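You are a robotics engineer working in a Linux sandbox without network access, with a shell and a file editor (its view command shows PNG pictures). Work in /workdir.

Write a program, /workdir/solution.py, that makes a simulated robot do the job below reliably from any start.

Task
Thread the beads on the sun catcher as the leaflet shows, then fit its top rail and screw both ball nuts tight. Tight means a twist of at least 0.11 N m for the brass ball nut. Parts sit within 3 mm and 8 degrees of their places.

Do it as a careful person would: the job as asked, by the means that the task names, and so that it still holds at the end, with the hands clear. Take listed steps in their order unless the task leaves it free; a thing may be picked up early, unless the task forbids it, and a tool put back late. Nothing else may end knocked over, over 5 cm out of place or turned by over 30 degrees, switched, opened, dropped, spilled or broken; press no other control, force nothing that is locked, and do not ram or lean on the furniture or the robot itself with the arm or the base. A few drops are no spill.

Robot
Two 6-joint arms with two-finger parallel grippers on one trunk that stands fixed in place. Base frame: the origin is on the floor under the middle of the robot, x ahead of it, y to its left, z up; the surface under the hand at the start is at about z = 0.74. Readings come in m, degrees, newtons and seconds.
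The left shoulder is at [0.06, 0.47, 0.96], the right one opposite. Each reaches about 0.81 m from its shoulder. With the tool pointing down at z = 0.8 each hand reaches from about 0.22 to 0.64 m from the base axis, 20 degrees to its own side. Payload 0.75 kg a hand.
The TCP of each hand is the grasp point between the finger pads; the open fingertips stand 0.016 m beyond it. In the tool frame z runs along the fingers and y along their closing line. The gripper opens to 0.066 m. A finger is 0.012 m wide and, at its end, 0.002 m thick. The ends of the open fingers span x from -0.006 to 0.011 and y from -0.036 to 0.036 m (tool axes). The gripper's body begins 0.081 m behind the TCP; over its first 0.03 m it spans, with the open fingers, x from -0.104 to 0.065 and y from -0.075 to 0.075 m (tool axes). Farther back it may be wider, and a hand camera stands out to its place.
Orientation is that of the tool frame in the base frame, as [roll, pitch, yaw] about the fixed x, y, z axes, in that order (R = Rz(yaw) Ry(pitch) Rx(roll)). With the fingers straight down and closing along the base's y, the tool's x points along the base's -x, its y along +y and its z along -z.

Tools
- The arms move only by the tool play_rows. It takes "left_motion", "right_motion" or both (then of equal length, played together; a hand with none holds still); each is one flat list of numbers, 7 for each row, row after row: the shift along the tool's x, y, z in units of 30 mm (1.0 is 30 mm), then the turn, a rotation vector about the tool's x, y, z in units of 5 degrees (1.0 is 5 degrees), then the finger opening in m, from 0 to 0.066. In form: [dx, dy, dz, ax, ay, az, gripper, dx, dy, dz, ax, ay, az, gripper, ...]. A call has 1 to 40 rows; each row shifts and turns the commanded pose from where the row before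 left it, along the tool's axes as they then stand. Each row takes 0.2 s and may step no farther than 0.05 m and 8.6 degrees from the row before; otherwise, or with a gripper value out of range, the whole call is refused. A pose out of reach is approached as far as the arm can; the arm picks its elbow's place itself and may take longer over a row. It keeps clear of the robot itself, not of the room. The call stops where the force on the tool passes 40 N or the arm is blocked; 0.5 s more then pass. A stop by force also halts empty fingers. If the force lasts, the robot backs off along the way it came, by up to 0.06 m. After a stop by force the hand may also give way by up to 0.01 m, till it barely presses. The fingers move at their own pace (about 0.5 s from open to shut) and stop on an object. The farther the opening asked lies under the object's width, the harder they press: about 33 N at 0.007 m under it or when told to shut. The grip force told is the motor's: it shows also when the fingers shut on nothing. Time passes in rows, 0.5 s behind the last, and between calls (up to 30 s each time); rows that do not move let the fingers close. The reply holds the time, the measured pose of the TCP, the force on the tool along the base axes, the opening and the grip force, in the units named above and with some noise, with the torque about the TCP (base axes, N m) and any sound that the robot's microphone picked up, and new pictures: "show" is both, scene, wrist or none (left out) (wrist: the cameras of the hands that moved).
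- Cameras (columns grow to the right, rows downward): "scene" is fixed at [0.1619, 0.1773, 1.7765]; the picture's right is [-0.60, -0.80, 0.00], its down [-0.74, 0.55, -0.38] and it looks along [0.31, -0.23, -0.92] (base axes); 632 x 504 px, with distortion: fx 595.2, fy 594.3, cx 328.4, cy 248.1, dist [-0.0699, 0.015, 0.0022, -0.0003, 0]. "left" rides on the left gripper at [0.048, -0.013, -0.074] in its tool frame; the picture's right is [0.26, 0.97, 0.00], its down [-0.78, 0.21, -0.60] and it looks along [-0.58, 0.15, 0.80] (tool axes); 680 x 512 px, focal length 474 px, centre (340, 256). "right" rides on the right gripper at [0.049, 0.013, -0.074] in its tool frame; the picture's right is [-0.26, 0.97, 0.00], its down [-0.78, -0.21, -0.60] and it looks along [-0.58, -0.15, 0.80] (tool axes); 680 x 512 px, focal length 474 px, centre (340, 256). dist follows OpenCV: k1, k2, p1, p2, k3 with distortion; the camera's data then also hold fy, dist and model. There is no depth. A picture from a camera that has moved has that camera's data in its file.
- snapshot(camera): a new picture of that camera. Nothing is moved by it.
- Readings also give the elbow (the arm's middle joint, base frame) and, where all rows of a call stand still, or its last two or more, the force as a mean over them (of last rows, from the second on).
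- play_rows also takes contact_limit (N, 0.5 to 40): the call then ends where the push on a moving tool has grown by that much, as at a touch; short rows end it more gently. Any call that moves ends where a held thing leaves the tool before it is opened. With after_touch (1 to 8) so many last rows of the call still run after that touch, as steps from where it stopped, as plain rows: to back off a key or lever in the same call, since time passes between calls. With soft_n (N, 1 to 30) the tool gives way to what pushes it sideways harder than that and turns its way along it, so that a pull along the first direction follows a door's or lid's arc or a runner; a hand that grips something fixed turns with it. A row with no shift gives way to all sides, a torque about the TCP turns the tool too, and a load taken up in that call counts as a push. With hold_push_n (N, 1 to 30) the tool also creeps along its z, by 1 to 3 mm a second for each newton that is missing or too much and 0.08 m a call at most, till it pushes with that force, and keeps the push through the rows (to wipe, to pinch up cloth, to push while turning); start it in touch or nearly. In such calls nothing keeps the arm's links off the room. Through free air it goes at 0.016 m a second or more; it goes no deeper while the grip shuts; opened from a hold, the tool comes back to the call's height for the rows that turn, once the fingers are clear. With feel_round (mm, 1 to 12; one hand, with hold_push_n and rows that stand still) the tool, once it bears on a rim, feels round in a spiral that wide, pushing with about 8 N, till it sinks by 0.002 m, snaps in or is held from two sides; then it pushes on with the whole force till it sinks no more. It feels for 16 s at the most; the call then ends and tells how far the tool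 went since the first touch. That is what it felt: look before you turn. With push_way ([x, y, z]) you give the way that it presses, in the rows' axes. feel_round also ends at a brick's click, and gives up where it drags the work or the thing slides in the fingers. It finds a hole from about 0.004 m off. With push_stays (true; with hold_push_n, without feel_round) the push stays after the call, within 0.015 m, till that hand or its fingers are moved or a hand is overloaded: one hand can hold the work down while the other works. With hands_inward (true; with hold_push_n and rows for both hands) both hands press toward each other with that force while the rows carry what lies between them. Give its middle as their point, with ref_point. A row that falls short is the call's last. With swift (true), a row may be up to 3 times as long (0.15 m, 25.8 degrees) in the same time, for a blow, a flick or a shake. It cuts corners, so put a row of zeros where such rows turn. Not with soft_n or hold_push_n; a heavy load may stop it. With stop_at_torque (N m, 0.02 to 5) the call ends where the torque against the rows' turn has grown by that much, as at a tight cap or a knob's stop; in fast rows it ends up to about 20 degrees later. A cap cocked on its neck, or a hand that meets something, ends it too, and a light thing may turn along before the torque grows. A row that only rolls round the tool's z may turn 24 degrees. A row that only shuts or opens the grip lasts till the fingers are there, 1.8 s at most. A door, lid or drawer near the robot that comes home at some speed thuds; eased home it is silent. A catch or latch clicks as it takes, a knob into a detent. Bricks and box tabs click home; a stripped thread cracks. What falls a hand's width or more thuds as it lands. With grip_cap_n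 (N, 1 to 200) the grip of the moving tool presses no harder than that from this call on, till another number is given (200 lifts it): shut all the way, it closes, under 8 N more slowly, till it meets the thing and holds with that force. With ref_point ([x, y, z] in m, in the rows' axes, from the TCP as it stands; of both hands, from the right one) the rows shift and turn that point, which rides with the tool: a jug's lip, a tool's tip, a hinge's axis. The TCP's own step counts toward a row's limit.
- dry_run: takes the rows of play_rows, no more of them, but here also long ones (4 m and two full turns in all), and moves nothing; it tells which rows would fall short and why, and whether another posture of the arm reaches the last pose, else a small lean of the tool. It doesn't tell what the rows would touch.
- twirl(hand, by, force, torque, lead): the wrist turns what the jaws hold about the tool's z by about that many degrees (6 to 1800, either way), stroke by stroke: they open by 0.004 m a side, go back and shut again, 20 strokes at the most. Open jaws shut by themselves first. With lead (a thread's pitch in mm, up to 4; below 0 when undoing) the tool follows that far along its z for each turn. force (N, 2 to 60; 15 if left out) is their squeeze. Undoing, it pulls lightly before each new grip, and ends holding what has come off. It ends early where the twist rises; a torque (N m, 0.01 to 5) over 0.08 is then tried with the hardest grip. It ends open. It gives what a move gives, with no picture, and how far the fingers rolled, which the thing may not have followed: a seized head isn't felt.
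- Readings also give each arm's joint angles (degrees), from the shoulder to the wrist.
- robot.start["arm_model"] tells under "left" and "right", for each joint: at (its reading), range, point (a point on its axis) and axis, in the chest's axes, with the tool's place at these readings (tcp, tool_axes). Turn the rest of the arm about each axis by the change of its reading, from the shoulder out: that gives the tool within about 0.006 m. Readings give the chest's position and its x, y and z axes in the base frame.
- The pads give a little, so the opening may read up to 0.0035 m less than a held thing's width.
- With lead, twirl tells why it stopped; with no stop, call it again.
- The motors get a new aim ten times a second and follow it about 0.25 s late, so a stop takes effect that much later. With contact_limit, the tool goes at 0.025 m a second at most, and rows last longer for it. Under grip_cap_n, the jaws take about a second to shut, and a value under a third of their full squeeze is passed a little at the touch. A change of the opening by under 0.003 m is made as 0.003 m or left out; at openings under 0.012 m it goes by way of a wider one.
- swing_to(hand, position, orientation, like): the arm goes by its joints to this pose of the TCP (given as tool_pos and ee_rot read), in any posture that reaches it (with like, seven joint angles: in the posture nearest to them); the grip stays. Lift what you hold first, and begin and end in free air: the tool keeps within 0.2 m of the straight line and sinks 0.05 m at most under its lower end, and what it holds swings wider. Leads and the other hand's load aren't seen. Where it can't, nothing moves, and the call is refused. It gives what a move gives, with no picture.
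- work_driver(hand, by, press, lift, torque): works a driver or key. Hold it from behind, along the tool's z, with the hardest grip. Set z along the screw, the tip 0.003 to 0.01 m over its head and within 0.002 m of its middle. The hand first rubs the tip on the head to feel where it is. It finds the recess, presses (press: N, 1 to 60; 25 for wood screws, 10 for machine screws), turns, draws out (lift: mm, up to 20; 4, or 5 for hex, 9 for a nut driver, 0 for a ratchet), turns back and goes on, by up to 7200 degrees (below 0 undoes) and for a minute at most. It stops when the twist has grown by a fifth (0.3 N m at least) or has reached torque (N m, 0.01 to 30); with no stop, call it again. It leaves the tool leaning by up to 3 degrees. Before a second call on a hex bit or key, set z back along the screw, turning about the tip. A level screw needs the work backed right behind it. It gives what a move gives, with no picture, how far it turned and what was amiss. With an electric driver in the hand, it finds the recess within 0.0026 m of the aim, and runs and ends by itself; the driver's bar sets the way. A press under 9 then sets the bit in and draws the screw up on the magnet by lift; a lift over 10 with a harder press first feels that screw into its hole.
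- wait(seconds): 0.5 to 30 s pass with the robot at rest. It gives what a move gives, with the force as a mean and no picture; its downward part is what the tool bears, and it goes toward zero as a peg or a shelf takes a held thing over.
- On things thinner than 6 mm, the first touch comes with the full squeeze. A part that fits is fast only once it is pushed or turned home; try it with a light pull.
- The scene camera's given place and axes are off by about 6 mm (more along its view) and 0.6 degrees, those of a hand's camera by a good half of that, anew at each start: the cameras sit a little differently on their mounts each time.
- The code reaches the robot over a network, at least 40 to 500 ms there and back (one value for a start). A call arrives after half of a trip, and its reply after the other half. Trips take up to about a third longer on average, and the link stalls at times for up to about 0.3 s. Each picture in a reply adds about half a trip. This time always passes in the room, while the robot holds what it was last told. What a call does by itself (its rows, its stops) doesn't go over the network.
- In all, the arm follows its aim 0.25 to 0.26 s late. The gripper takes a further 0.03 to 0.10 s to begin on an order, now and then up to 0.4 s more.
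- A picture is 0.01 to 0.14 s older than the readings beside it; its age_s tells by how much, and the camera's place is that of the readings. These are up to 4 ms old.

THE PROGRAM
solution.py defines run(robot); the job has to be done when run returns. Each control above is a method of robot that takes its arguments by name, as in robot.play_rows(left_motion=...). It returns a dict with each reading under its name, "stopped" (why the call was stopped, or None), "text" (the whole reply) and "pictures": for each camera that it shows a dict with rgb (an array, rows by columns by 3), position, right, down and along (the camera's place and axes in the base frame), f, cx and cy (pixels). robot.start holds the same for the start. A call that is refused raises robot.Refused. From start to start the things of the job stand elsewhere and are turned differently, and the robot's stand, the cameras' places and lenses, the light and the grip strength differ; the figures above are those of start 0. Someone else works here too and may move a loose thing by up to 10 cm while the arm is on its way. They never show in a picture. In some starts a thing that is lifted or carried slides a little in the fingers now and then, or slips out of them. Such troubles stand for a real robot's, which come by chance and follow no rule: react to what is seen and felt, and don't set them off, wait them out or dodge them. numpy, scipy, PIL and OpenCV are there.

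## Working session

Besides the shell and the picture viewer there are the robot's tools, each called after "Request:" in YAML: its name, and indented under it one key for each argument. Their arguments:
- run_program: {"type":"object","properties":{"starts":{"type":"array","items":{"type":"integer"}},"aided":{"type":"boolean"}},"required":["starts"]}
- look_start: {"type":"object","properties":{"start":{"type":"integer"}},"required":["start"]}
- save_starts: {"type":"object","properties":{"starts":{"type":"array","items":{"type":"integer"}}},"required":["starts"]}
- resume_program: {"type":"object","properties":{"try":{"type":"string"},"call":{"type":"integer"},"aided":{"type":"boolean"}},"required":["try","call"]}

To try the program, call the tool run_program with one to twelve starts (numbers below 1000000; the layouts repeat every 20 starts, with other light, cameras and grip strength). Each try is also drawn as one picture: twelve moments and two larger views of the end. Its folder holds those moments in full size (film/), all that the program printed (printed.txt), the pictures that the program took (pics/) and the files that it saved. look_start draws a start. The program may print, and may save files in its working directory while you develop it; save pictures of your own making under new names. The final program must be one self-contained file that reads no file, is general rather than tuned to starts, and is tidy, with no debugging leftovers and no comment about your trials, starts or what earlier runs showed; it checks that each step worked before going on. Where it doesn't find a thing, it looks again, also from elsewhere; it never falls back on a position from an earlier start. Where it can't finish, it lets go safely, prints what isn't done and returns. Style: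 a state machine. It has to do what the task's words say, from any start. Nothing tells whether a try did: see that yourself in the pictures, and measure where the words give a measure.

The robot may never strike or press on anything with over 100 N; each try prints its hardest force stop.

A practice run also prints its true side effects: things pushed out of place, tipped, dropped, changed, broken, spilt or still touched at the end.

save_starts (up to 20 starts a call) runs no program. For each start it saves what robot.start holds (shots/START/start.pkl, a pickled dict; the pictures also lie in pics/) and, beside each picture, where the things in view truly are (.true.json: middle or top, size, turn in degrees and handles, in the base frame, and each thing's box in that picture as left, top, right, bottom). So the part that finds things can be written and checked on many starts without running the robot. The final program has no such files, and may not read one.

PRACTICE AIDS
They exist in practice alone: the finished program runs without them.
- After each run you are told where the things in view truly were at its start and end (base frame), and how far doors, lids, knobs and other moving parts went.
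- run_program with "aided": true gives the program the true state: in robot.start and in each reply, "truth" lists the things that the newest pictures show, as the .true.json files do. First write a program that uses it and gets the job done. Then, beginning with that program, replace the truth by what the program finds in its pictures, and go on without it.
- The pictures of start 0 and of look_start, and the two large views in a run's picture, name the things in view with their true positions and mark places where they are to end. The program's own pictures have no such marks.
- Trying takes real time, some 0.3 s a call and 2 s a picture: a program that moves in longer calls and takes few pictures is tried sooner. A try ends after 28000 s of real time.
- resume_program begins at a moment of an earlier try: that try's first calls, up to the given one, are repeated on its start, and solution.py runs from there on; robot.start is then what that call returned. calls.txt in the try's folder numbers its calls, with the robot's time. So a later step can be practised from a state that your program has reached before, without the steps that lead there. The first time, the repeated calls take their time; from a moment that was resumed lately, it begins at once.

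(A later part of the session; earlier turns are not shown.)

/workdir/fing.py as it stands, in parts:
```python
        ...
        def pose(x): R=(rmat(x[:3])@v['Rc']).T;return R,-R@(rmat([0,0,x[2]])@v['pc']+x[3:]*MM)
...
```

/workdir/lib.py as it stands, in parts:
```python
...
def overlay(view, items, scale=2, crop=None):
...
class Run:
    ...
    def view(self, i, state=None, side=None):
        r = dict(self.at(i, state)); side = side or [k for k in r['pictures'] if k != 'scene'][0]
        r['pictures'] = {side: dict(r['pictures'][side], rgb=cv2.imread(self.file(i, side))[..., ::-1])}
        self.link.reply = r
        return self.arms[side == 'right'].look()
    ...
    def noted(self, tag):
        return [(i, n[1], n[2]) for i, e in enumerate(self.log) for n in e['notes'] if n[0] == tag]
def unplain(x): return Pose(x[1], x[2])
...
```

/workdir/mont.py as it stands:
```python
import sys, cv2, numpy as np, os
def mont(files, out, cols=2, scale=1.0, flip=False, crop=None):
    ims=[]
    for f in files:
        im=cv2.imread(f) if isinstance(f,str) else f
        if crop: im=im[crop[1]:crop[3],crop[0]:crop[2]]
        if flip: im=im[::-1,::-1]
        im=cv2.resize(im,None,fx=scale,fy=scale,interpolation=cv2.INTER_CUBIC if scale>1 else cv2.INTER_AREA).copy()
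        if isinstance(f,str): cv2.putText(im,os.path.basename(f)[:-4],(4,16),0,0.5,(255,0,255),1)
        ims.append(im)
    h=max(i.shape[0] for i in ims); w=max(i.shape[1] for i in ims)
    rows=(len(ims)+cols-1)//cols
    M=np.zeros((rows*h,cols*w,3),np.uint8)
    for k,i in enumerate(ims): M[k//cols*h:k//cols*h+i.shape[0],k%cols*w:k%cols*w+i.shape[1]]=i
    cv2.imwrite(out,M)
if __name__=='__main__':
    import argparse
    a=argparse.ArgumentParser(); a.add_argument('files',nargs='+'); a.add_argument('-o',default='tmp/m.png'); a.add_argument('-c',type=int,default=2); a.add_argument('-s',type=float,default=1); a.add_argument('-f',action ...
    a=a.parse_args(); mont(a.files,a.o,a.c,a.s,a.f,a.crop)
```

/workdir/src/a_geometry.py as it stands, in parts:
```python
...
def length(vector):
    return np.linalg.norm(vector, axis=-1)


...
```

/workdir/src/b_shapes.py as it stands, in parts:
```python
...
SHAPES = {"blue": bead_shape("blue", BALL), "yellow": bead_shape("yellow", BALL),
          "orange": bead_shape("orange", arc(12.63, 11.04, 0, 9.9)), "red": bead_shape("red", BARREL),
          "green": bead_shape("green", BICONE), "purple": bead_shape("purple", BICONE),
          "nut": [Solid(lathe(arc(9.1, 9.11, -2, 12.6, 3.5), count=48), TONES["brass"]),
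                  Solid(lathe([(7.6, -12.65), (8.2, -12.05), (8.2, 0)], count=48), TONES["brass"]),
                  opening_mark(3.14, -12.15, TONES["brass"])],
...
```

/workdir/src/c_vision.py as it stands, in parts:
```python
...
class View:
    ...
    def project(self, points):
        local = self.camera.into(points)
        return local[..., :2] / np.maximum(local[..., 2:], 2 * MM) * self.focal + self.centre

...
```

```bash
cd /workdir && cat src/i_job.py
```

```text
# --------------------------------------------------------------------- job

TIGHT = 0.11  # The least twist of a tight nut, in N m.
STROKE = 145  # The wrist rolls this far to either side.


class Job(Worker):
    """The state machine. Each state is a method that returns the next state."""

    PATIENCE = 8  # So many setbacks in a row, and the job is given up.

    def __init__(self, robot):
        super().__init__(robot)
        self.todo = [list(stage) for stage in STAGES]
        self.step = self.part = self.grip = self.nut_pose = None
        self.drags = []
        self.setbacks = 0

    def work(self, state=None):
        state = state or self.calibrate
        while state:
            note("state", state.__name__, checkpoint(self, state))  # DEV
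            try:
                state = state()
            except Trouble as trouble:
                note("TROUBLE", str(trouble))  # DEV
                print(f"Setback: {trouble}.")
                self.setbacks += 1
                state = self.recover
            if self.setbacks > self.PATIENCE:
                state = self.finish()

    def calibrate(self):
        finger_views, frame_views = [], []
        for arm in self.arms[::-1]:
            self.arm = arm
            finger_views += self.search_fingers()
        for arm in self.arms:
            self.use(arm)
            frame_views.append(self.search_frame(moved=not frame_views))
            frame_views += self.circle_frame(((35, 5, 0.27), (40, 30, 0.25), (0, 35, 0.36), (-40, 30, 0.25),
                                              (-35, 5, 0.27), (0, -10, 0.36), (0, 15, 0.22)))
        self.calibration.refine(finger_views, frame_views)
        note("calibrated", len(frame_views), self.calibration.place, self.left.errors, self.right.errors)  # DEV
        return self.survey

    def survey(self):
        views = []
        for arm in sorted(self.arms, key=lambda arm: arm is not self.arm):
            self.use(arm)
            views += [self.look_at(np.array([x, y, TABLE]), 0, tilt, 0.34) for x, y, tilt in SURVEY[arm.side]]
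        self.room.survey(views)
        note("surveyed", len(self.room.loose), [str(p) for p in self.room.loose if p.kind in ("nut", "rail")])  # DEV
        return self.place_frame

    def place_frame(self):
        """Brings the empty frame to where both arms can work on it."""
        frame = self.room.frame
        now = self.planner.reach_cost(frame.p, heading(frame.R[:, 0]))[0] + self.planner.crowding(frame)
        if self.room.mounted or now < 40:
            return self.choose
        cost, carry = self.planner.frame_place()
        note("frame plan", now, cost, carry and (carry.arm.side, carry.grip[:3], carry.goal.p, heading(carry.goal.R[:, 0]), carry.lift))  # DEV
        if cost + 20 > now or not carry:
            return self.choose
        self.use(carry.arm)
        self.carry_frame(carry.goal, carry.grip, carry.lift)
        for arm in sorted(self.arms, key=lambda arm: arm is not self.arm):
            self.use(arm)
            self.search_frame(moved=arm is carry.arm)
            self.circle_frame(((35, 25, 0.25), (-35, 25, 0.25)))
            note("frame now", self.calibration.place)  # DEV
        return self.choose

    def choose(self):
        """Picks a step of the stage that is due, and the part and the arm for it."""
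        self.todo = [stage for stage in self.todo if stage]
        if not self.todo:
            return self.finish
        if self.todo[0][0].kind == "twist":
            self.step = self.todo[0][-1]
            self.part = next(part for part in self.room.mounted if part.kind == "nut" and part.pose.p[0] * self.step.x > 0)
            self.use(self.right)
            return self.run_down
        options = [(10 * (arm is not self.arm) + 300 * length(part.pose.p - arm.home.p), (step, part, arm))
                   for step in self.todo[0] for part in self.room.loose if part.kind == step.kind
                   for arm in ([self.right] if part.kind in ("nut", "rail") else self.arms)]
        if not options:
            raise Trouble(f"no {self.todo[0][0].kind} part is to be seen")
        _, (self.step, self.part, arm) = cheapest(
            options, lambda option: np.clip(self.planner.mounting(*option[::-1])[0] - 30, 0, 300))
        note("chosen", self.step, arm.side, self.part.pose.p)  # DEV
        self.use(arm)
        return self.fetch

    def fetch(self):
        """Looks at the part, and takes it if it stands so that it can be mounted."""
        arm, part = self.arm, self.part
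        _, grips = self.planner.mounting(arm, part, self.step)
        self.inspect(part, grips[0] if grips else self.planner.any_grip(arm, part)[1])
        if part.kind != self.step.kind:
            return self.choose
        cost, grips = self.planner.mounting(arm, part, self.step)
        note("mounting", cost, grips and [grip[:3] for grip in grips])  # DEV
        if not grips or not part.stands:
            return self.regrasp
        self.take(part, grips[0])
        self.grip = grips[1]
        return {"rail": self.fit_rail, "nut": self.start_nut}.get(part.kind, self.thread)

    def regrasp(self):
        """Stands a lying part up, or moves a part to where it is easier to get at."""
        arm, part, planner = self.arm, self.part, self.planner
        self.setbacks += 0.5
        cost, turn = (np.inf, None) if part.stands else planner.standing_up(arm, part)
        if not turn:
            cost, turn = planner.moving(arm, part, lambda part: planner.mounting(arm, part, self.step) if part.stands
                                        else planner.standing_up(arm, part))
        note("regrasp", cost, turn and (turn.grip[:3], turn.spot, heading(-turn.axes[:, 0]), angle_between(-turn.axes[:, 2], UP)))  # DEV
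        if not turn:
            raise Trouble(f"the {part} can't be got at")
        self.inspect(part, turn.grip)
        self.take(part, turn.grip)
        self.put_down(turn.spot, turn.axes)
        return self.fetch

    def thread(self):
        """Puts the held bead over its rod's tip and lets it slide down."""
        self.slip_on(Sighting(self.room), ROD_TOP, BEAD, 10)
        self.let_go(self.held.width + 10 * MM)
        self.arm.shift(UP * 0.03, step=0.015)
        return self.check

    def sight(self, sighting, loose=0.0):
        """Finds both the held part and the frame in one picture."""
        view = self.arm.look()
        self.see_held(view, 1 + loose)
        if not sighting.update(view, loose):
            raise Trouble("the frame isn't where it was")

    def slip_on(self, sighting, top, height, depth):
        """Lowers the held part, of this height, by depth onto the rod or stud with this top (all in mm)."""
        arm, part, x = self.arm, self.held, self.step.x

        def mouth():
            return part.pose.out([0, 0, -height / 2 * MM])

        def miss():
            return arm.tool.out(mouth()) - sighting.point(x, top)

        def tool_over(gap):
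            axes = swing(self.grip.axes @ part.pose.axis, UP) @ self.grip.axes
            if angle_between(axes[:, 2], self.grip.axes[:, 2]) > (4 if part.kind == "nut" else 16):
                raise Trouble(f"the {part} has turned in the fingers")
            return Pose(sighting.point(x, top + gap) - axes @ mouth(), axes)

        pushed, lean = False, np.inf
        for _ in range(10):
            if pushed or lean > 3:
                view = arm.behind(tool_over(20))
                (self.travel if lean == np.inf else arm.go)(view, rest=3, show="wrist")
                self.sight(sighting, 1.5 * pushed)
                arm.go(tool_over(22), rest=0)
            arm.hover(sighting.point(x, top + 3) - arm.tool.R @ mouth(), 0.65 * MM)
            self.sight(sighting)
            pushed, lean = False, angle_between(arm.tool.R @ part.pose.axis, UP)
            note("over", miss() / MM @ turn_z(self.grip.azimuth), "lean", lean)  # DEV
            if length(miss()[:2]) > 0.9 * MM or lean > 3:
                if lean > 3:
                    arm.shift(UP * 0.02)
                continue
            arm.shift(-UP * (miss()[2] + 5 * MM), step=0.003)
            note("touch", miss() / MM @ turn_z(self.grip.azimuth), arm.read("contact_force"))  # DEV
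            if miss()[2] < -1.3 * MM and depth > 5:
                arm.sink(arm.tool.p[2] - miss()[2] - depth * MM, 6 * MM)
            self.sight(sighting, 0.7)
            tip = (arm.tool @ part.pose).into(sighting.point(x, top)) / MM + [0, 0, height / 2]
            note("in", tip, arm.read("contact_force"))  # DEV
            if length(tip[:2]) < 2.5 and tip[2] > 0.45 * depth:
                return
            arm.shift(UP * 0.03, step=0.012)
            pushed = True
        raise Trouble(f"the {part} doesn't go on")

    def fit_rail(self):
        """Lowers the held rail over both studs, down to the posts' shoulders."""
        arm, rail, sighting = self.arm, self.held, Sighting(self.room)
        way_round = turn_z(180 * ((self.grip.axes @ rail.pose.R[:, 0]) @ sighting.pose.R[:, 0] < 0))

        def tool_over(gap):
            return sighting.pose @ Pose(UP * (STUD_TOP + gap + RAIL[2] / 2) * MM, way_round) @ rail.pose.inverse()

        def ends():
            return sighting.pose.into((arm.tool @ rail.pose).out([[x * MM, 0, -RAIL[2] / 2 * MM] for x in POSTS])) / MM

        for attempt in range(4):
            for x in POSTS:
                aside = sighting.pose.R[:, 0] * 0.8 * x * MM - tool_over(0).R[:, 1] * 0.03
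                self.travel(arm.reachable(tool_over(48).shifted(aside)), rest=3, show="wrist")
                self.sight(sighting, 1.5 * (attempt > 0 and x < 0))
            arm.go(tool_over(48), tool_over(24), rest=0)
            for _ in range(10):
                arm.hover(tool_over(4).p, 0.6 * MM)
                self.see_held(arm.look())
                misses = length(abs(ends()[:, :2]) - [POSTS[1], 0])
                note("over", ends().ravel(), misses)  # DEV
                if misses.max() < 1.0 and np.ptp(ends()[:, 2]) < 4:
                    break
                arm.shift(UP * 0.015)
                arm.twist(arm.tool.step_to(tool_over(0))[:3])
                arm.offsets = []
            arm.shift(-UP * (ends()[:, 2].max() - STUD_TOP + 6) * MM, step=0.003)
            note("touch", ends().ravel(), arm.read("contact_force"))  # DEV
            if ends()[:, 2].mean() < STUD_TOP - 2:
                arm.sink(tool_over(SHOULDER - STUD_TOP).p[2], 5 * MM)
            self.see_held(arm.look(), 2.0)
            note("down", ends().ravel(), arm.read("contact_force"))  # DEV
            if ends()[:, 2].max() < SHOULDER + 6:
                self.let_go(rail.width + 12 * MM)
                arm.shift(UP * 0.04, step=0.012)
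                return self.check
            arm.shift(UP * 0.04, step=0.008)
        raise Trouble("the rail doesn't go on")

    def start_nut(self):
        """Sets the held nut on its stud and gives it a first turn."""
        arm, nut, sighting = self.arm, self.held, Sighting(self.room)
        self.slip_on(sighting, STUD_TOP, NUT, 2.4)
        arm.roll(STROKE - arm.rolled)
        self.sight(sighting, 1.5)
        tip = (arm.tool @ nut.pose).into(sighting.point(self.step.x, STUD_TOP)) / MM + [0, 0, NUT / 2]
        note("started", tip, arm.read("contact_force"))  # DEV
        if length(tip[:2]) > 2.5 or tip[2] < 1:
            raise Trouble("the nut doesn't take the thread")
        arm.shift(UP * 4 * MM)
        self.let_go(nut.width + 12 * MM)
        arm.shift(UP * 0.04, step=0.012)
        return self.check

    def follow_nut(self, view):
        """Finds the nut on its stud, which the frame may have been dragged along with."""
        nut, covariance = self.part, spread(0.7, (1.5, 1.5, 0.5))
        fit, _ = nut.fit([view], self.nut_pose, covariance)
        if support(fit, least=40) < 0.6:
            shifts = level_grid((-6, 7), (-6, 7), 0.0, 3).reshape(-1, 3) * MM
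            fit, _ = nut.best_fit(view, [self.nut_pose.shifted(shift) for shift in shifts], covariance)
        if support(fit, least=40) < 0.4:
            raise Trouble("the nut isn't to be seen on its stud")
        self.nut_pose = upright(fit.pose.p)
        note("nut", (fit.pose.p - self.room.frame.out([self.step.x * MM, 0, self.step.z * MM])) / MM, "in tool", view.tool.into(fit.pose.p) / MM, fit.found, fit.expected, pose=fit.pose, kind="nut")  # DEV

    def wind_back(self, to, leeway):
        """Rolls the open hand back around the nut until it comes to rest centred on it.

        Rolling shakes the joints loose, so the hand settles where the command has it; that is what gets corrected.
        """
        arm = self.arm
        arm.set_grip(self.part.width + 13 * MM)
        for _ in range(8):
            if arm.rolled < to + 60:
                arm.roll(to + 100 - arm.rolled)
            arm.roll(to - arm.rolled, show="wrist")
            self.follow_nut(arm.look())
            miss = arm.tool.into(self.nut_pose.p) - NUT_HOLD
            if length(miss) > 0.7 * MM:
                arm.shift(arm.tool.R @ miss * 0.7)
            if np.all(abs(miss) < leeway * np.array([1, 1.3, 1.5])):
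                return
        raise Trouble("the hand doesn't get centred on the nut")

    def run_down(self):
        """Turns the started nut with a light grip, stroke by stroke, until it meets the rail."""
        arm, nut = self.arm, self.part
        self.nut_pose = self.room.frame @ nut.pose
        seat = TABLE + self.step.z * MM
        grip = Grip(arm.bearing(self.nut_pose.p) + STROKE - 100, 0, nut.width + 13 * MM, NUT_HOLD)
        self.travel(arm.reachable(grip.at(self.nut_pose.p + UP * 0.045)), grip=grip.opening, rest=2, show="wrist")
        self.follow_nut(arm.look())
        arm.go(grip.at(self.nut_pose.p + UP * 0.04), rest=0)
        arm.hover(grip.at(self.nut_pose.p + UP * 0.022).p, 1.2 * MM)
        arm.sink(grip.at(self.nut_pose.p + UP * 3 * MM).p[2], 0)
        self.drags = []
        for _ in range(22):
            self.wind_back(-STROKE, 1.8 * MM)
            arm.set_grip(0.0, rest=5, grip_cap_n=15)
            stopped = arm.roll(STROKE - arm.rolled, stop_at_torque=0.08)
            note("stroke", stopped and stopped[:60], arm.rolled, arm.read("moment"), arm.opening)  # DEV
            if not stopped:
                self.drags.append(arm.read("moment")[2])
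            self.nut_pose = self.nut_pose.shifted(-UP * 0.8 * MM * (arm.rolled + STROKE) / 360)
            nut.pose = upright([self.step.x * MM, 0, self.nut_pose.p[2] - TABLE])
            if stopped and self.nut_pose.p[2] < seat + 2.5 * MM:
                return self.tighten
        raise Trouble("the nut doesn't run down")

    def tighten(self):
        """Turns the nut with the hardest grip until the twist, less the wrist's own drag, is well over the least."""
        arm, drag = self.arm, max(np.mean(self.drags or [0.06]), 0.03)
        for _ in range(8):
            self.wind_back(-40, 1.3 * MM)
            arm.set_grip(0.0, rest=6, grip_cap_n=200)
            twists = []
            while len(twists) < 12:
                arm.roll(4, rest=2)
                twists.append(arm.read("moment")[2] - drag)
                if len(twists) > 2 and np.mean(twists[-3:]) > 1.5 * TIGHT:
                    note("tight", drag, np.array(twists))  # DEV
                    arm.roll(-1)
                    arm.set_grip(self.part.width + 13 * MM, rest=4)
                    arm.shift(UP * 0.04, step=0.012)
                    return self.check
            note("not tight", drag, np.array(twists))  # DEV
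        raise Trouble("the nut doesn't get tight")

    def check(self):
        """Looks, if need be from several sides, whether the part sits in its place."""
        part, step, room = self.part, self.step, self.room
        pose = upright([step.x * MM, 0, step.z * MM])
        self.calibration.loosen_frame(*((5, 3) if step.kind == "twist" else (1.5, 0.7)))
        for twist in (0, 45, -45):
            view = self.look_at(room.frame.out([step.x * MM / 2, 0, (step.z + 70) * MM / 2]), twist, 10, 0.24)
            if not self.calibration.see_frame(view, (16, 10, 6, 4, 2.5, 2.5), 30):
                note("check: no frame")  # DEV
                self.search_frame(moved=True)
                continue
            fit, _ = part.fit([view], room.frame @ pose, spread(1.5, (0.7, 0.7, 1.5)), (6, 4, 2.5, 2.5))
            note("check", self.calibration.place, (room.frame @ pose).step_to(fit.pose), fit.found, fit.expected, "absent:", part.fit([view], room.frame @ pose.shifted(UP * 0.02), spread(1.5, (0.7, 0.7, 1.5)), (6, 4, 2.5, 2.5))[0].found, pose=fit.pose, kind=part.kind)  # DEV
            if support(fit, least=25) > 0.45 and abs(fit.pose.p[2] - TABLE - step.z * MM) < 3 * MM:
                room.mount(part, step)
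                self.todo[0].remove(step)
                self.setbacks = 0
                return self.choose
        raise Trouble(f"the {part} isn't in its place")

    def recover(self):
        """Frees the hand, and finds the frame and the loose parts anew."""
        arm = self.arm
        arm.shift(UP * 0.03, step=0.01)
        if self.held and arm.opening > self.held.width - 7 * MM:
            tilt = angle_between(-arm.tool.axis, UP) * np.sign(-arm.tool.R[2, 0])
            _, place = self.planner.setting_down(arm, self.held, tilt, 0.01)
            self.put_down(*place)
        self.held = None
        self.search_frame(moved=True)
        self.circle_frame(((35, 25, 0.25), (-35, 25, 0.25)))
        return self.survey

    def finish(self):
        """Takes the hands away and tells what isn't done."""
        self.park()
        missing = [f"{step.kind} at {step.x} mm" for stage in self.todo for step in stage]
        print("Not done: " + ", ".join(missing) if missing else "The sun catcher is assembled.")


def run(robot):
    Job(robot).work()
```

```bash
cd /workdir && grep -n "state\|TROUBLE" runs/020_start0/notes.txt | cut -c1-110 | head -90; echo; grep -n "state\|TROUBLE" runs/020_start5/notes.txt | cut -c1-110 | head -90
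```

```text
1:[0 0s] state calibrate 0
3:[25 59s] state survey 25
5:[38 89s] state place_frame 38
24:[80 176s] state choose 80
26:[80 176s] state fetch 80
33:[89 194s] state thread 89
112:[204 387s] TROUBLE the green bead doesn't go on
113:[204 387s] state recover 204
116:[212 411s] state survey 212
118:[225 441s] state place_frame 225
120:[225 441s] state choose 225
122:[225 441s] state fetch 225
129:[235 462s] state thread 235
140:[249 486s] state check 249
142:[250 488s] state choose 250
144:[251 492s] state fetch 251
151:[259 507s] state thread 259
186:[301 577s] state check 301
188:[302 579s] state choose 302
190:[302 579s] state fetch 302
197:[314 603s] state thread 314
212:[328 626s] state check 328
214:[329 628s] state choose 329
216:[330 632s] state fetch 330
223:[339 649s] state fit_rail 339
227:[340 655s] TROUBLE the frame isn't where it was
228:[340 655s] state recover 340
231:[348 679s] state survey 348
233:[361 708s] state place_frame 361
234:[361 708s] state choose 361
236:[362 712s] state fetch 362
243:[373 732s] state fit_rail 373
254:[385 757s] state check 385
256:[386 760s] state choose 386
258:[386 760s] state fetch 386
261:[387 764s] state regrasp 387
270:[403 800s] state fetch 403
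273:[404 807s] state regrasp 404
282:[416 836s] state fetch 416
289:[424 854s] state start_nut 424
302:[434 874s] TROUBLE the frame isn't where it was
303:[434 874s] state recover 434
306:[442 900s] state survey 442
308:[455 929s] state place_frame 455
309:[455 929s] state choose 455
311:[456 933s] state fetch 456
318:[466 951s] state start_nut 466
322:[467 957s] TROUBLE the frame isn't where it was
323:[467 957s] state recover 467
326:[475 982s] state survey 475
328:[488 1011s] state place_frame 488
329:[488 1011s] state choose 488
331:[489 1015s] state fetch 489
338:[498 1030s] state start_nut 498
342:[499 1037s] TROUBLE the frame isn't where it was
343:[499 1037s] state recover 499
346:[507 1062s] state survey 507
348:[520 1091s] state place_frame 520
349:[520 1091s] state choose 520
351:[521 1094s] state fetch 521
358:[533 1116s] state start_nut 533
362:[534 1122s] TROUBLE the frame isn't where it was
363:[534 1122s] state recover 534
366:[542 1148s] state survey 542
368:[555 1177s] state place_frame 555
369:[555 1177s] state choose 555
371:[556 1180s] state fetch 556
378:[564 1195s] state start_nut 564
382:[565 1202s] TROUBLE the frame isn't where it was
383:[565 1202s] state recover 565
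386:[577 1239s] state survey 577
388:[590 1268s] state place_frame 590
389:[590 1268s] state choose 590
391:[591 1271s] state fetch 591
398:[599 1286s] state start_nut 599
402:[600 1292s] TROUBLE the frame isn't where it was
403:[600 1292s] state recover 600
406:[608 1318s] state survey 608
408:[621 1347s] state place_frame 621
409:[621 1347s] state choose 621
411:[622 1350s] state fetch 622
418:[633 1370s] state start_nut 633
422:[634 1377s] TROUBLE the frame isn't where it was
423:[634 1377s] state recover 634
426:[642 1402s] state survey 642
428:[655 1431s] state place_frame 655
429:[655 1431s] state choose 655
431:[656 1435s] state fetch 656
438:[665 1450s] state start_nut 665
442:[666 1457s] TROUBLE the frame isn't where it was

1:[0 0s] state calibrate 0
3:[25 53s] state survey 25
5:[38 81s] state place_frame 38
21:[71 144s] state choose 71
23:[72 147s] state fetch 72
30:[80 160s] state thread 80
41:[91 177s] state check 91
43:[92 179s] state choose 92
45:[93 182s] state fetch 93
52:[102 198s] state thread 102
97:[145 260s] TROUBLE the blue bead has turned in the fingers
98:[145 260s] state recover 145
101:[153 281s] state survey 153
103:[166 309s] state place_frame 166
104:[166 309s] state choose 166
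106:[167 312s] state fetch 167
113:[179 331s] state thread 179
144:[221 393s] state check 221
146:[222 395s] state choose 222
148:[222 395s] state fetch 222
155:[232 413s] state thread 232
180:[253 444s] state check 253
182:[254 447s] state choose 254
184:[255 450s] state fetch 255
191:[263 469s] state fit_rail 263
202:[276 493s] state check 276
204:[277 497s] state choose 277
206:[277 497s] state fetch 277
209:[278 501s] state regrasp 278
218:[290 527s] state fetch 290
223:[295 539s] TROUBLE the nut isn't where it was
224:[295 539s] state recover 295
225:[299 552s] state survey 299
227:[312 579s] state place_frame 312
228:[312 579s] state choose 312
230:[313 582s] state fetch 313
237:[321 596s] state start_nut 321
241:[322 602s] TROUBLE the frame isn't where it was
242:[322 602s] state recover 322
245:[330 624s] state survey 330
247:[343 651s] state place_frame 343
248:[343 651s] state choose 343
250:[344 655s] state fetch 344
253:[345 658s] state regrasp 345
262:[357 685s] state fetch 357
269:[365 702s] state start_nut 365
271:[366 705s] TROUBLE the right arm stopped: stopped in row 12 (right hand): the held thing left the tool; th
272:[366 705s] state recover 366
273:[370 716s] state survey 370
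275:[383 742s] state place_frame 383
276:[383 742s] state choose 383
278:[384 746s] state fetch 384
285:[392 761s] state start_nut 392
289:[393 768s] TROUBLE the frame isn't where it was
290:[393 768s] state recover 393
293:[401 791s] state survey 401
295:[414 818s] state place_frame 414
296:[414 818s] state choose 414
298:[415 821s] state fetch 415
305:[423 835s] state start_nut 423
309:[424 840s] TROUBLE the frame isn't where it was
310:[424 840s] state recover 424
313:[432 863s] state survey 432
315:[445 890s] state place_frame 445
316:[445 890s] state choose 445
318:[446 893s] state fetch 446
325:[455 909s] state start_nut 455
329:[456 917s] TROUBLE the frame isn't where it was
330:[456 917s] state recover 456
333:[464 939s] state survey 464
335:[477 966s] state place_frame 477
336:[477 966s] state choose 477
338:[478 969s] state fetch 478
345:[486 984s] state start_nut 486
349:[487 992s] TROUBLE the frame isn't where it was
350:[487 992s] state recover 487
353:[495 1019s] state survey 495
355:[508 1046s] state place_frame 508
356:[508 1046s] state choose 508
358:[509 1050s] state fetch 509
361:[510 1054s] state regrasp 510
```

```bash
cd /workdir && sed -n '33,112p;223,227p;289,302p;318,322p' runs/020_start0/notes.txt | cut -c1-220
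```

```text
[89 194s] state thread 89
[90 200s] held green bead 21.3 [ 0.12 -0.53 -0.1  -0.03 -0.05  0.15] [ 7.16 -0.24  5.35] [54.  0. 19.  0.] [76.  0. 23.  0.] 1 -10
[90 200s] frame [ 0.27 -0.08  0.01 -0.5   1.58 -0.43] [37.  0. 23. 48.  0. 64.  0.  3.] [39.  0. 28. 64.  0. 85.  0.  3.]
[94 206s] hover 3 [-0.72 -0.1  -1.38]
[95 207s] held green bead 21.3 [ 0.26 -0.07 -0.14 -0.03 -0.01  0.03] [ 7.13 -0.25  5.38] [40.  0. 21.  0.] [76.  0. 23.  0.] 39 10
[95 207s] frame [ 0.35 -0.03  0.01 -0.06  1.52 -1.05] [52. 10. 35. 68.  0. 57.  0.  0.] [66. 20. 75. 85.  0. 69.  0.  0.]
[95 207s] over [-0.94 -0.53  2.08] lean 0.477
[99 214s] hover 4 [-0.36  0.17  0.15]
[100 215s] held green bead 21.1 [ 0.36 -2.25 -0.19  0.44  0.01  0.45] [ 7.57 -0.24  5.83] [46.  0. 21.  0.] [76.  0. 23.  0.] 1 -4
[100 215s] frame [ 0.31 -0.06  0.06 -0.03  1.38 -1.07] [57. 10. 37. 68.  0. 60.  0.  0.] [62. 16. 74. 84.  0. 73.  0.  0.]
[100 215s] over [0.11 0.1  2.54] lean 2.206
[101 217s] touch [ 1.94 -0.14  2.39] [0.0, 2.1, 5.2]
[102 218s] held green bead 21.1 [ 0.57 -0.25 -0.22 -0.13 -0.08  0.2 ] [ 7.44 -0.32  6.04] [45.  0. 19.  0.] [75.  0. 23.  0.] 1 12
[102 218s] frame [ 0.26 -0.01 -0.02 -0.31  1.15 -1.42] [53.  8. 37. 64.  0. 68.  0.  0.] [61.  9. 75. 85.  0. 77.  0.  0.]
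[102 218s] in [-1.08  2.34 -2.45] [-0.8, 1.8, 6.1]
[104 221s] held green bead 21.1 [ 0.09  0.06 -0.04 -0.02 -0.03  0.04] [ 7.42 -0.34  6.08] [48.  0. 21.  0.] [75.  0. 23.  0.] 1 6
[104 221s] frame [ 0.3  -0.07 -0.06 -0.01  1.07 -1.33] [48.  0. 36. 73.  0. 56.  0.  0.] [56.  0. 51. 85.  0. 68.  0.  0.]
[115 240s] hover 10 [-0.32 -0.3   0.63]
[116 242s] held green bead 21.1 [ 0.11 -0.19 -0.11 -0.02 -0.02  0.06] [ 7.4  -0.36  6.14] [49.  0. 20.  0.] [75.  0. 23.  0.] 1 0
[116 242s] frame [ 0.26 -0.06 -0.04 -0.23  1.25 -1.35] [64.  8. 48. 54.  0. 56.  0.  0.] [67. 10. 74. 85.  0. 64.  0.  0.]
[116 242s] over [ 0.23 -0.36  3.16] lean 0.411
[117 243s] touch [ 3.52 -0.5   1.28] [2.6, -3.6, 2.8]
[118 244s] held green bead 21.1 [ 0.13 -0.3  -0.17 -0.12  0.01  0.16] [ 7.28 -0.35  6.3 ] [57.  0. 18.  0.] [75.  0. 23.  0.] 1 -12
[118 244s] frame [ 0.33 -0.05  0.03 -0.5   1.55 -1.47] [51.  3. 42. 62.  0. 62.  0.  0.] [65.  3. 74. 84.  0. 70.  0.  0.]
[118 244s] in [-1.61  3.79 -0.93] [2.0, -3.5, 3.2]
[120 247s] held green bead 21.1 [-0.38 -0.11  0.06 -0.03  0.05  0.01] [ 7.25 -0.3   6.31] [52.  0. 19.  0.] [75.  0. 23.  0.] 1 0
[120 247s] frame [ 0.26 -0.05 -0.17 -1.37  2.98 -1.47] [40.  0. 25. 71.  0. 55.  0.  0.] [52.  0. 43. 80.  0. 71.  0.  0.]
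[133 271s] hover 12 [-0.85 -0.67 -0.93]
[134 272s] held green bead 21.1 [ 0.15 -0.15 -0.06 -0.03 -0.    0.07] [ 7.22 -0.31  6.38] [51.  0. 20.  0.] [75.  0. 23.  0.] 1 -6
[134 272s] frame [ 0.22 -0.03 -0.09 -1.24  3.21 -1.6 ] [55.  7. 40. 65.  0. 53.  0.  0.] [68. 15. 73. 84.  0. 60.  0.  0.]
[134 272s] over [-0.41 -1.07  2.02] lean 0.407
[136 275s] hover 2 [-0.12 -0.01 -0.08]
[137 276s] held green bead 21.1 [ 0.1  -0.19 -0.   -0.04 -0.01  0.04] [ 7.19 -0.32  6.42] [51.  0. 20.  0.] [75.  0. 23.  0.] 1 -16
[137 276s] frame [ 0.25 -0.04 -0.08 -1.46  3.25 -1.6 ] [57.  7. 44. 68.  0. 51.  0.  0.] [68. 12. 74. 85.  0. 62.  0.  0.]
[137 276s] over [-0.02 -0.21  2.59] lean 0.301
[138 278s] touch [0.6  0.11 1.92] [-1.6, 2.2, 9.2]
[139 279s] held green bead 21.1 [-0.06  0.96  0.03 -0.1   0.04  0.05] [ 7.09 -0.27  6.47] [52.  0. 16.  0.] [74.  0. 23.  0.] 39 6
[139 279s] frame [ 0.23  0.   -0.03 -1.08  3.15 -1.52] [55.  9. 41. 62.  0. 49.  0.  0.] [67. 14. 74. 84.  0. 63.  0.  0.]
[139 279s] in [ 0.09  0.33 -1.73] [-1.4, 2.6, 9.0]
[141 282s] held green bead 21.1 [-0.49  0.53 -0.07  0.09  0.06 -0.06] [ 7.18 -0.21  6.42] [52.  0. 16.  0.] [75.  0. 23.  0.] 39 16 SLID [-0.69  2.11 -0.75  0.68 -0.07 -0.8 ] [51.  0. 22.  0.]
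[141 282s] frame [ 0.18 -0.11 -0.13 -1.32  2.73 -1.37] [40.  0. 28. 72.  0. 56.  0.  0.] [49.  0. 39. 77.  0. 76.  0.  0.]
[151 300s] hover 9 [-0.44  0.46 -0.24]
[152 301s] held green bead 21.1 [ 0.09 -0.46 -0.04 -0.06 -0.02  0.03] [ 7.71 -0.37  5.71] [45.  0. 22.  0.] [74.  0. 23.  0.] 1 -6
[152 301s] frame [ 0.24 -0.06 -0.12 -1.2   3.21 -1.61] [51.  8. 30. 68.  0. 63.  0.  0.] [63. 11. 73. 85.  0. 72.  0.  0.]
[152 301s] over [0.38 0.03 2.91] lean 0.246
[153 303s] touch [2.87 0.09 2.01] [0.2, -0.7, 1.6]
[154 304s] held green bead 21.1 [ 0.54 -0.8  -0.1  -0.2  -0.06  0.2 ] [ 7.51 -0.43  5.91] [49.  0. 19.  0.] [76.  0. 23.  0.] 1 -3
[154 304s] frame [ 0.28 -0.03 -0.04 -1.26  3.41 -1.64] [46.  4. 46. 66.  0. 66.  0.  0.] [61.  6. 74. 85.  0. 76.  0.  0.]
[154 304s] in [-1.44  3.21 -1.64] [0.7, -1.5, 3.1]
[156 307s] held green bead 21.1 [-0.51 -0.06  0.24 -0.13  0.13  0.23] [ 7.38 -0.3   6.14] [55.  0. 15.  0.] [76.  0. 23.  0.] 39 15 SLID [-2.39  0.93 -3.58  0.17  0.08 -0.13] [51.  0. 22.  0.]
[156 307s] frame [ 0.24 -0.15 -0.1  -1.16  3.19 -1.45] [46.  0. 34. 67.  0. 55.  0.  0.] [50.  0. 42. 79.  0. 76.  0.  0.]
[169 330s] hover 12 [ 0.75 -0.01  0.04]
[170 331s] held green bead 21.1 [ 0.06 -0.39 -0.01 -0.06 -0.01  0.06] [ 7.63 -0.36  5.83] [52.  0. 20.  0.] [76.  0. 23.  0.] 1 -10
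[170 331s] frame [ 0.23 -0.06 -0.1  -1.42  3.64 -1.59] [49.  7. 37. 73.  0. 64.  0.  0.] [63.  8. 73. 85.  0. 72.  0.  0.]
[170 331s] over [ 1.56 -0.27  2.79] lean 0.318
[172 334s] hover 2 [-0.02 -0.47 -0.16]
[173 335s] held green bead 21.1 [ 0.15 -0.12 -0.05 -0.04 -0.    0.04] [ 7.59 -0.36  5.87] [50.  0. 20.  0.] [76.  0. 23.  0.] 1 -4
[173 335s] frame [ 0.26 -0.06 -0.05 -1.49  3.76 -1.62] [55.  8. 49. 63.  0. 58.  0.  0.] [63. 12. 74. 85.  0. 70.  0.  0.]
[173 335s] over [ 0.24 -0.53  2.86] lean 0.264
[174 337s] touch [ 3.   -0.47  2.13] [0.8, -2.5, 3.4]
[175 338s] held green bead 21.1 [ 0.31 -0.48  0.11 -0.15 -0.05  0.15] [ 7.44 -0.41  6.02] [48.  0. 17.  0.] [75.  0. 23.  0.] 39 15 SLID [-1.5   0.06 -4.04 -0.09 -0.04  0.11] [48.  0. 22.  0.]
[175 338s] frame [ 0.26 -0.03 -0.09 -1.67  3.83 -1.52] [55.  3. 43. 69.  0. 64.  0.  0.] [61.  6. 73. 84.  0. 75.  0.  0.]
[175 338s] in [-0.52  3.62 -1.46] [2.0, -2.8, 2.6]
[177 341s] held green bead 21.1 [-0.49 -0.39  0.16 -0.13  0.12  0.21] [ 7.37 -0.29  6.19] [53.  0. 17.  0.] [75.  0. 23.  0.] 39 9
[177 341s] frame [ 0.31 -0.11 -0.17 -2.29  5.37 -1.55] [36.  0. 23. 60.  0. 68.  0.  0.] [48.  0. 34. 71.  0. 82.  0.  0.]
[191 367s] hover 13 [-0.16  0.55 -0.4 ]
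[192 368s] held green bead 21.1 [-0.   -0.28 -0.03 -0.04  0.01  0.04] [ 7.34 -0.28  6.23] [46.  0. 17.  0.] [75.  0. 23.  0.] 39 16 SLID [ 1.97 -0.48  2.62 -0.16 -0.05  0.23] [57.  0. 17.  0.]
[192 368s] frame [ 0.26 -0.05 -0.09 -2.34  5.72 -1.63] [58.  4. 40. 67.  0. 61.  0.  0.] [64. 10. 72. 85.  0. 67.  0.  0.]
[192 368s] over [0.89 0.04 2.45] lean 0.784
[193 370s] touch [ 3.82 -0.16  1.63] [2.9, -3.5, 3.7]
[194 370s] held green bead 21.1 [-0.17 -0.38 -0.03 -0.05  0.03  0.02] [ 7.16 -0.31  6.43] [46.  0. 17.  0.] [75.  0. 23.  0.] 39 18 SLID [-0.77  0.6  -0.48  0.22  0.02 -0.27] [52.  0. 20.  0.]
[194 370s] frame [ 0.22 -0.02 -0.11 -2.48  5.8  -1.42] [52.  3. 45. 62.  0. 63.  0.  0.] [63.  3. 73. 85.  0. 72.  0.  0.]
[194 370s] in [-1.29  3.52 -1.31] [1.0, -1.7, 3.1]
[196 374s] held green bead 21.1 [-0.36 -0.23  0.15 -0.07  0.05  0.09] [ 7.36 -0.26  6.23] [46.  0. 17.  0.] [76.  0. 23.  0.] 39 18 SLID [-0.61  1.57 -0.6   0.7  -0.11 -0.92] [46.  0. 23.  0.]
[196 374s] frame [ 0.2  -0.08 -0.17 -2.91  6.14 -1.34] [41.  0. 26. 68.  0. 59.  0.  0.] [47.  0. 37. 76.  0. 79.  0.  0.]
[202 384s] hover 5 [ 0.13 -0.07  0.67]
[203 385s] held green bead 21.1 [ 0.07  0.23 -0.04 -0.21 -0.05 -0.15] [ 7.92 -0.47  5.08] [24.  0. 12.  0.] [74.  0. 23.  0.] 39 52 SLID [ 2.74  2.95  2.51 -0.7  -0.02  0.47] [56.  0. 13.  0.]
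[203 385s] frame [ 0.25 -0.03 -0.1  -2.93  6.8  -1.66] [56.  7. 25. 73.  0. 65.  0.  0.] [63.  9. 73. 85.  0. 75.  0.  0.]
[203 385s] over [ 0.89 -0.82  3.14] lean 3.435
[204 387s] TROUBLE the green bead doesn't go on
[339 649s] state fit_rail 339
[340 655s] held rail 21.3 [-0.04  0.13 -0.01  0.12  0.09 -0.07] [ 3.22 -0.4  12.51] [227.  13.   0.  17.  15.   0.] [280.  19.   0.  20.  28.   0.] 39 -4
[340 655s] frame [ 0.01 -0.1  -0.11  1.03 -2.12 -0.18] [27.  0.  0.  0. 10.  0.  0.  0.] [33.  4.  0.  0. 11.  0.  0.  0.]
[340 655s] frame [ 0.03 -0.1  -0.15  1.02 -2.23 -0.08] [25.  0.  0.  0. 10.  0.  0.  0.] [32.  4.  0.  0. 11.  0.  0.  0.]
[340 655s] TROUBLE the frame isn't where it was
[424 854s] state start_nut 424
[425 860s] held nut 16.5 [ 0.08 -0.57 -0.01  0.04 -0.01  0.06] [0.09 0.01 6.46] [12. 26.  0.] [35. 30.  0.] 39 8
[425 860s] frame [-0.02 -0.1  -0.13 -0.14 -1.7   0.  ] [15.  0.  0.  0.  1.  0.  6.  0.] [16.  0.  0.  0.  1.  0. 16.  0.]
[425 860s] frame [-0.11 -0.13 -0.68 -1.23 -1.55  0.08] [13.  0.  0.  0.  1.  0. 10.  0.] [16.  0.  0.  0.  2.  0. 16.  0.]
[429 867s] hover 3 [-0.08  0.22 -2.33]
[430 868s] held nut 16.5 [-0.28  0.21 -0.   -0.02 -0.01 -0.05] [0.07 0.   6.4 ] [14. 29.  0.] [35. 30.  0.] 1 3
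[430 868s] frame [-0.14 -0.25 -0.25 -0.13 -1.54  0.16] [30.  0.  0.  0. 10.  0.  0.  0.] [30.  0.  0.  0. 16.  0.  0.  0.]
[430 868s] frame [-0.17 -0.12  0.12  0.62 -1.44 -0.12] [30.  0.  0.  0. 13.  0.  0.  0.] [30.  0.  0.  0. 15.  0.  0.  0.]
[430 868s] over [0.4  1.08 0.4 ] lean 0.527
[433 873s] hover 3 [0.5  0.2  1.23]
[434 874s] held nut 16.5 [-0.08  0.06  0.01  0.01 -0.01  0.  ] [ 0.07 -0.    6.4 ] [15. 27.  0.] [35. 30.  0.] 39 -4
[434 874s] frame [-0.19 -0.11  0.17  0.61 -1.21 -0.19] [26.  0.  0.  0. 10.  0.  0.  0.] [30.  0.  0.  0. 16.  0.  0.  0.]
[434 874s] frame [-0.2  -0.1   0.16  0.56 -1.12 -0.28] [29.  0.  0.  0. 10.  0.  0.  0.] [30.  0.  0.  0. 15.  0.  0.  0.]
[434 874s] TROUBLE the frame isn't where it was
[466 951s] state start_nut 466
[467 957s] held nut 16.8 [ 0.03 -0.39 -0.   -0.    0.03  0.05] [ 1.33 -0.    7.73] [15. 29.  0.] [34. 32.  0.] 1 10 SLID [-0.12 -0.76 -0.07  0.02 -0.    0.15] [20. 31.  0.]
[467 957s] frame [-0.22 -0.09 -0.33 -0.12 -1.42  0.07] [25.  0.  0.  0.  0.  0.  9.  0.] [34.  0.  0.  0.  0.  0. 16.  0.]
[467 957s] frame [-0.12 -0.03 -0.44 -1.09 -1.45 -0.  ] [10.  0.  0.  0.  0.  0.  8.  0.] [14.  0.  0.  0.  0.  0. 16.  0.]
[467 957s] TROUBLE the frame isn't where it was
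```

```bash
cd /workdir && sed -n '24,33p;120,140p' runs/020_start0/notes.txt | cut -c1-220; cat > t13.py <<'EOF'
from lib import *
R=Run('020_start0')
ims=[]
for i,w,d in R.noted('held'):
    if i in (89,90,95,100,102,139,194,203):
        v=R.view(i); pose=unplain(d['pose'])
        ims.append(overlay(v,[(SHAPES[d['kind']],pose)],3,(v.project(pose.p),85)))
        T=[t for t in R.log[i]['reply']['truth'] if 'bead' in t['name']]
        t=min(T,key=lambda t:length(np.array(t.get('middle',t.get('top')))-pose.p))
        print(i,t, pose.p)
cv2.imwrite('tmp/a.png',np.vstack([np.hstack(ims[:4]),np.hstack(ims[4:8])]))
EOF
python t13.py
```

```text
[80 176s] state choose 80
[80 176s] chosen Step(kind='green', x=0, z=31.9) left [0.45 0.33 0.75]
[80 176s] state fetch 80
[81 181s] track green bead [453.8  328.73 749.94] 0 [43.  0. 14.  0.] [74.  0. 16.  0.]
[81 181s] mounting 10.771 [(-59.735, 25, 0.036), (-63.402, 25, 0.036)]
[85 188s] hover 3 [ 1.25 -0.23  0.57]
[86 189s] track green bead [453.95 328.63 750.  ] 1 [46.  0. 19.  0.] [101.   0.  21.   0.]
[87 190s] grasp green bead (-59.735, 25, 0.036) at [5.18 0.49 8.95] left -0.266
[89 194s] held green bead 21.3 [ 1.02 -2.57 -0.72 -0.08 -0.02 -0.96] [ 5.1  -0.02  8.  ] [52.  0. 10.  0.] [76.  0. 23.  0.] 39 24 SLID [-0.16  2.22 -0.99  2.   -0.19 -3.75] [51.  0. 18.  0.]
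[89 194s] state thread 89
[225 441s] state choose 225
[225 441s] chosen Step(kind='green', x=0, z=31.9) right [ 0.42 -0.41  0.75]
[225 441s] state fetch 225
[226 447s] track green bead [ 417.71 -408.26  754.73] 2 [50.  0. 13.  0.] [78.  0. 18.  0.]
[226 447s] mounting 30.593 [(-0.207, 15, 0.036), (53.714, 15, 0.036)]
[231 456s] hover 4 [ 0.52 -0.42  0.25]
[232 456s] track green bead [ 417.57 -408.43  754.71] 2 [40.  0. 18.  0.] [101.   0.  23.   0.]
[233 458s] grasp green bead (-0.207, 15, 0.036) at [ 4.94 -0.8   8.79] left -0.794
[235 462s] held green bead 22.6 [ 0.04  1.65 -0.06  0.35 -0.1  -1.04] [ 5.29 -0.1   7.75] [46.  0. 22.  0.] [84.  0. 25.  0.] 39 20 SLID [-0.3   3.46 -0.63  0.89  0.03 -1.77] [55.  0. 24.  0.]
[235 462s] state thread 235
[236 466s] held green bead 22.1 [ 0.02 -0.53  0.03 -0.04  0.03 -0.01] [5.79 0.06 7.01] [52.  0. 20.  0.] [80.  0. 25.  0.] 1 -2
[236 466s] frame [-0.22 -0.19 -0.05  0.35 -0.95 -0.26] [48. 46. 18.  0. 53.  0.  1.  0.] [51. 54. 25.  0. 73.  0.  1.  0.]
[243 478s] hover 6 [ 0.08 -0.51  0.2 ]
[244 479s] held green bead 22.1 [-0.19  0.03 -0.07  0.01  0.01  0.05] [5.8  0.07 7.07] [36.  0. 20.  0.] [80.  0. 25.  0.] 39 6
[244 479s] frame [-0.28 -0.15 -0.13  0.58 -1.08 -0.47] [82. 59. 45. 10. 46.  0.  0.  0.] [89. 71. 60. 24. 57.  0.  0.  0.]
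[244 479s] over [-0.14 -0.25  2.96] lean 0.351
[245 480s] touch [-0.78 -0.31 -3.8 ] [-0.1, -0.1, 1.3]
[247 483s] held green bead 22.1 [-0.28  0.27  0.06  0.01  0.02  0.06] [5.81 0.09 7.12] [37.  0. 21.  0.] [80.  0. 25.  0.] 39 4
[247 483s] frame [-0.26 -0.1  -0.12  0.54 -0.91 -0.83] [80. 52. 51. 25. 37.  0.  0.  0.] [91. 62. 60. 54. 46.  0.  0.  0.]
[247 483s] in [ 0.94  0.15 12.53] [-1.0, -0.4, 1.7]
[249 486s] state check 249Traceback (most recent call last):
  File "/workdir/t13.py", line 9, in <module>
    t=min(T,key=lambda t:length(np.array(t.get('middle',t.get('top')))-pose.p))
  File "/workdir/t13.py", line 9, in <lambda>
    t=min(T,key=lambda t:length(np.array(t.get('middle',t.get('top')))-pose.p))
                                ~~~~~~~~~~~~~~~~~~~~~~~~~~~~~~~~~~~~~~^~~~~~~
TypeError: unsupported operand type(s) for -: 'NoneType' and 'float'
```

```bash
cd /workdir && python - <<'EOF'
from lib import *
R=Run('020_start0')
for t in R.log[90]['reply']['truth']: print(t)
print()
for t in R.log[86]['reply']['truth']: print(t)
EOF
```

```text
{'name': 'sun catcher frame', 'centre': [0.343, -0.095, 0.812], 'size': [0.22, 0.07, 0.144], 'yaw': -86.0, 'tilt': 0, 'foot_top_z': [0.74, 0.884]}
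{'name': 'big blue round bead', 'centre': [0.572, 0.186, 0.755], 'size': [0.023, 0.023, 0.02], 'yaw': 157.0, 'tilt': 0, 'foot_top_z': [0.745, 0.765]}
{'name': 'big green bicone bead', 'centre': [0.449, 0.019, 0.75], 'size': [0.024, 0.024, 0.02], 'yaw': -25.0, 'tilt': 0, 'foot_top_z': [0.74, 0.76]}
{'name': 'big yellow round bead', 'centre': [0.455, -0.215, 0.75], 'size': [0.023, 0.023, 0.02], 'yaw': 106.0, 'tilt': 0, 'foot_top_z': [0.74, 0.76]}
{'name': 'big red barrel bead', 'centre': [0.544, -0.284, 0.755], 'size': [0.02, 0.02, 0.02], 'yaw': 140.0, 'tilt': 0, 'foot_top_z': [0.745, 0.765]}
{'name': 'big green bicone bead', 'centre': [0.416, -0.409, 0.755], 'size': [0.024, 0.024, 0.02], 'yaw': -36.0, 'tilt': 0, 'foot_top_z': [0.745, 0.765]}
{'name': 'big yellow round bead', 'centre': [0.416, 0.268, 0.75], 'size': [0.023, 0.023, 0.02], 'yaw': -57.0, 'tilt': 0, 'foot_top_z': [0.74, 0.76]}
{'name': 'big orange round bead', 'centre': [0.522, -0.349, 0.755], 'size': [0.027, 0.027, 0.02], 'yaw': -44.0, 'tilt': 0, 'foot_top_z': [0.745, 0.765]}
{'name': 'big blue round bead', 'centre': [0.52, 0.137, 0.755], 'size': [0.023, 0.023, 0.02], 'yaw': 141.0, 'tilt': 0, 'foot_top_z': [0.745, 0.765]}
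{'name': 'big red barrel bead', 'centre': [0.544, -0.206, 0.75], 'size': [0.02, 0.02, 0.02], 'yaw': -89.0, 'tilt': 0, 'foot_top_z': [0.74, 0.76]}
{'name': 'big blue round bead', 'centre': [0.47, 0.156, 0.755], 'size': [0.023, 0.023, 0.02], 'yaw': 36.0, 'tilt': 0, 'foot_top_z': [0.745, 0.765]}
{'name': 'big green bicone bead', 'centre': [0.334, -0.074, 0.947], 'size': [0.024, 0.024, 0.02], 'yaw': 47.0, 'tilt': 1, 'foot_top_z': [0.936, 0.957]}
{'name': 'big yellow round bead', 'centre': [0.54, 0.073, 0.75], 'size': [0.023, 0.023, 0.02], 'yaw': 1.0, 'tilt': 0, 'foot_top_z': [0.74, 0.76]}
{'name': 'big red barrel bead', 'centre': [0.488, 0.28, 0.755], 'size': [0.02, 0.02, 0.02], 'yaw': -90.0, 'tilt': 0, 'foot_top_z': [0.745, 0.765]}
{'name': 'big purple bicone bead', 'centre': [0.473, -0.442, 0.755], 'size': [0.024, 0.024, 0.02], 'yaw': -26.0, 'tilt': 0, 'foot_top_z': [0.745, 0.765]}
{'name': 'top rail', 'centre': [0.593, -0.35, 0.75], 'size': [0.204, 0.022, 0.01], 'yaw': -90.0, 'tilt': 0, 'foot_top_z': [0.745, 0.755]}

{'name': 'sun catcher frame', 'centre': [0.343, -0.095, 0.812], 'size': [0.22, 0.07, 0.144], 'yaw': -86.0, 'tilt': 0, 'foot_top_z': [0.74, 0.884]}
{'name': 'big blue round bead', 'centre': [0.572, 0.186, 0.755], 'size': [0.023, 0.023, 0.02], 'yaw': 157.0, 'tilt': 0, 'foot_top_z': [0.745, 0.765]}
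{'name': 'big green bicone bead', 'centre': [0.449, 0.019, 0.75], 'size': [0.024, 0.024, 0.02], 'yaw': -25.0, 'tilt': 0, 'foot_top_z': [0.74, 0.76]}
{'name': 'big yellow round bead', 'centre': [0.455, -0.215, 0.75], 'size': [0.023, 0.023, 0.02], 'yaw': 106.0, 'tilt': 0, 'foot_top_z': [0.74, 0.76]}
{'name': 'big red barrel bead', 'centre': [0.544, -0.284, 0.755], 'size': [0.02, 0.02, 0.02], 'yaw': 140.0, 'tilt': 0, 'foot_top_z': [0.745, 0.765]}
{'name': 'big green bicone bead', 'centre': [0.416, -0.409, 0.755], 'size': [0.024, 0.024, 0.02], 'yaw': -36.0, 'tilt': 0, 'foot_top_z': [0.745, 0.765]}
{'name': 'big yellow round bead', 'centre': [0.416, 0.268, 0.75], 'size': [0.023, 0.023, 0.02], 'yaw': -57.0, 'tilt': 0, 'foot_top_z': [0.74, 0.76]}
{'name': 'big orange round bead', 'centre': [0.522, -0.349, 0.755], 'size': [0.027, 0.027, 0.02], 'yaw': -44.0, 'tilt': 0, 'foot_top_z': [0.745, 0.765]}
{'name': 'big blue round bead', 'centre': [0.52, 0.137, 0.755], 'size': [0.023, 0.023, 0.02], 'yaw': 141.0, 'tilt': 0, 'foot_top_z': [0.745, 0.765]}
{'name': 'big red barrel bead', 'centre': [0.544, -0.206, 0.75], 'size': [0.02, 0.02, 0.02], 'yaw': -89.0, 'tilt': 0, 'foot_top_z': [0.74, 0.76]}
{'name': 'big blue round bead', 'centre': [0.47, 0.156, 0.755], 'size': [0.023, 0.023, 0.02], 'yaw': 36.0, 'tilt': 0, 'foot_top_z': [0.745, 0.765]}
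{'name': 'big green bicone bead', 'centre': [0.456, 0.328, 0.75], 'size': [0.024, 0.024, 0.02], 'yaw': 50.0, 'tilt': 0, 'foot_top_z': [0.74, 0.76]}
{'name': 'big yellow round bead', 'centre': [0.54, 0.073, 0.75], 'size': [0.023, 0.023, 0.02], 'yaw': 1.0, 'tilt': 0, 'foot_top_z': [0.74, 0.76]}
{'name': 'big red barrel bead', 'centre': [0.488, 0.28, 0.755], 'size': [0.02, 0.02, 0.02], 'yaw': -90.0, 'tilt': 0, 'foot_top_z': [0.745, 0.765]}
{'name': 'big purple bicone bead', 'centre': [0.473, -0.442, 0.755], 'size': [0.024, 0.024, 0.02], 'yaw': -26.0, 'tilt': 0, 'foot_top_z': [0.745, 0.765]}
{'name': 'top rail', 'centre': [0.593, -0.35, 0.75], 'size': [0.204, 0.022, 0.01], 'yaw': -90.0, 'tilt': 0, 'foot_top_z': [0.745, 0.755]}
```

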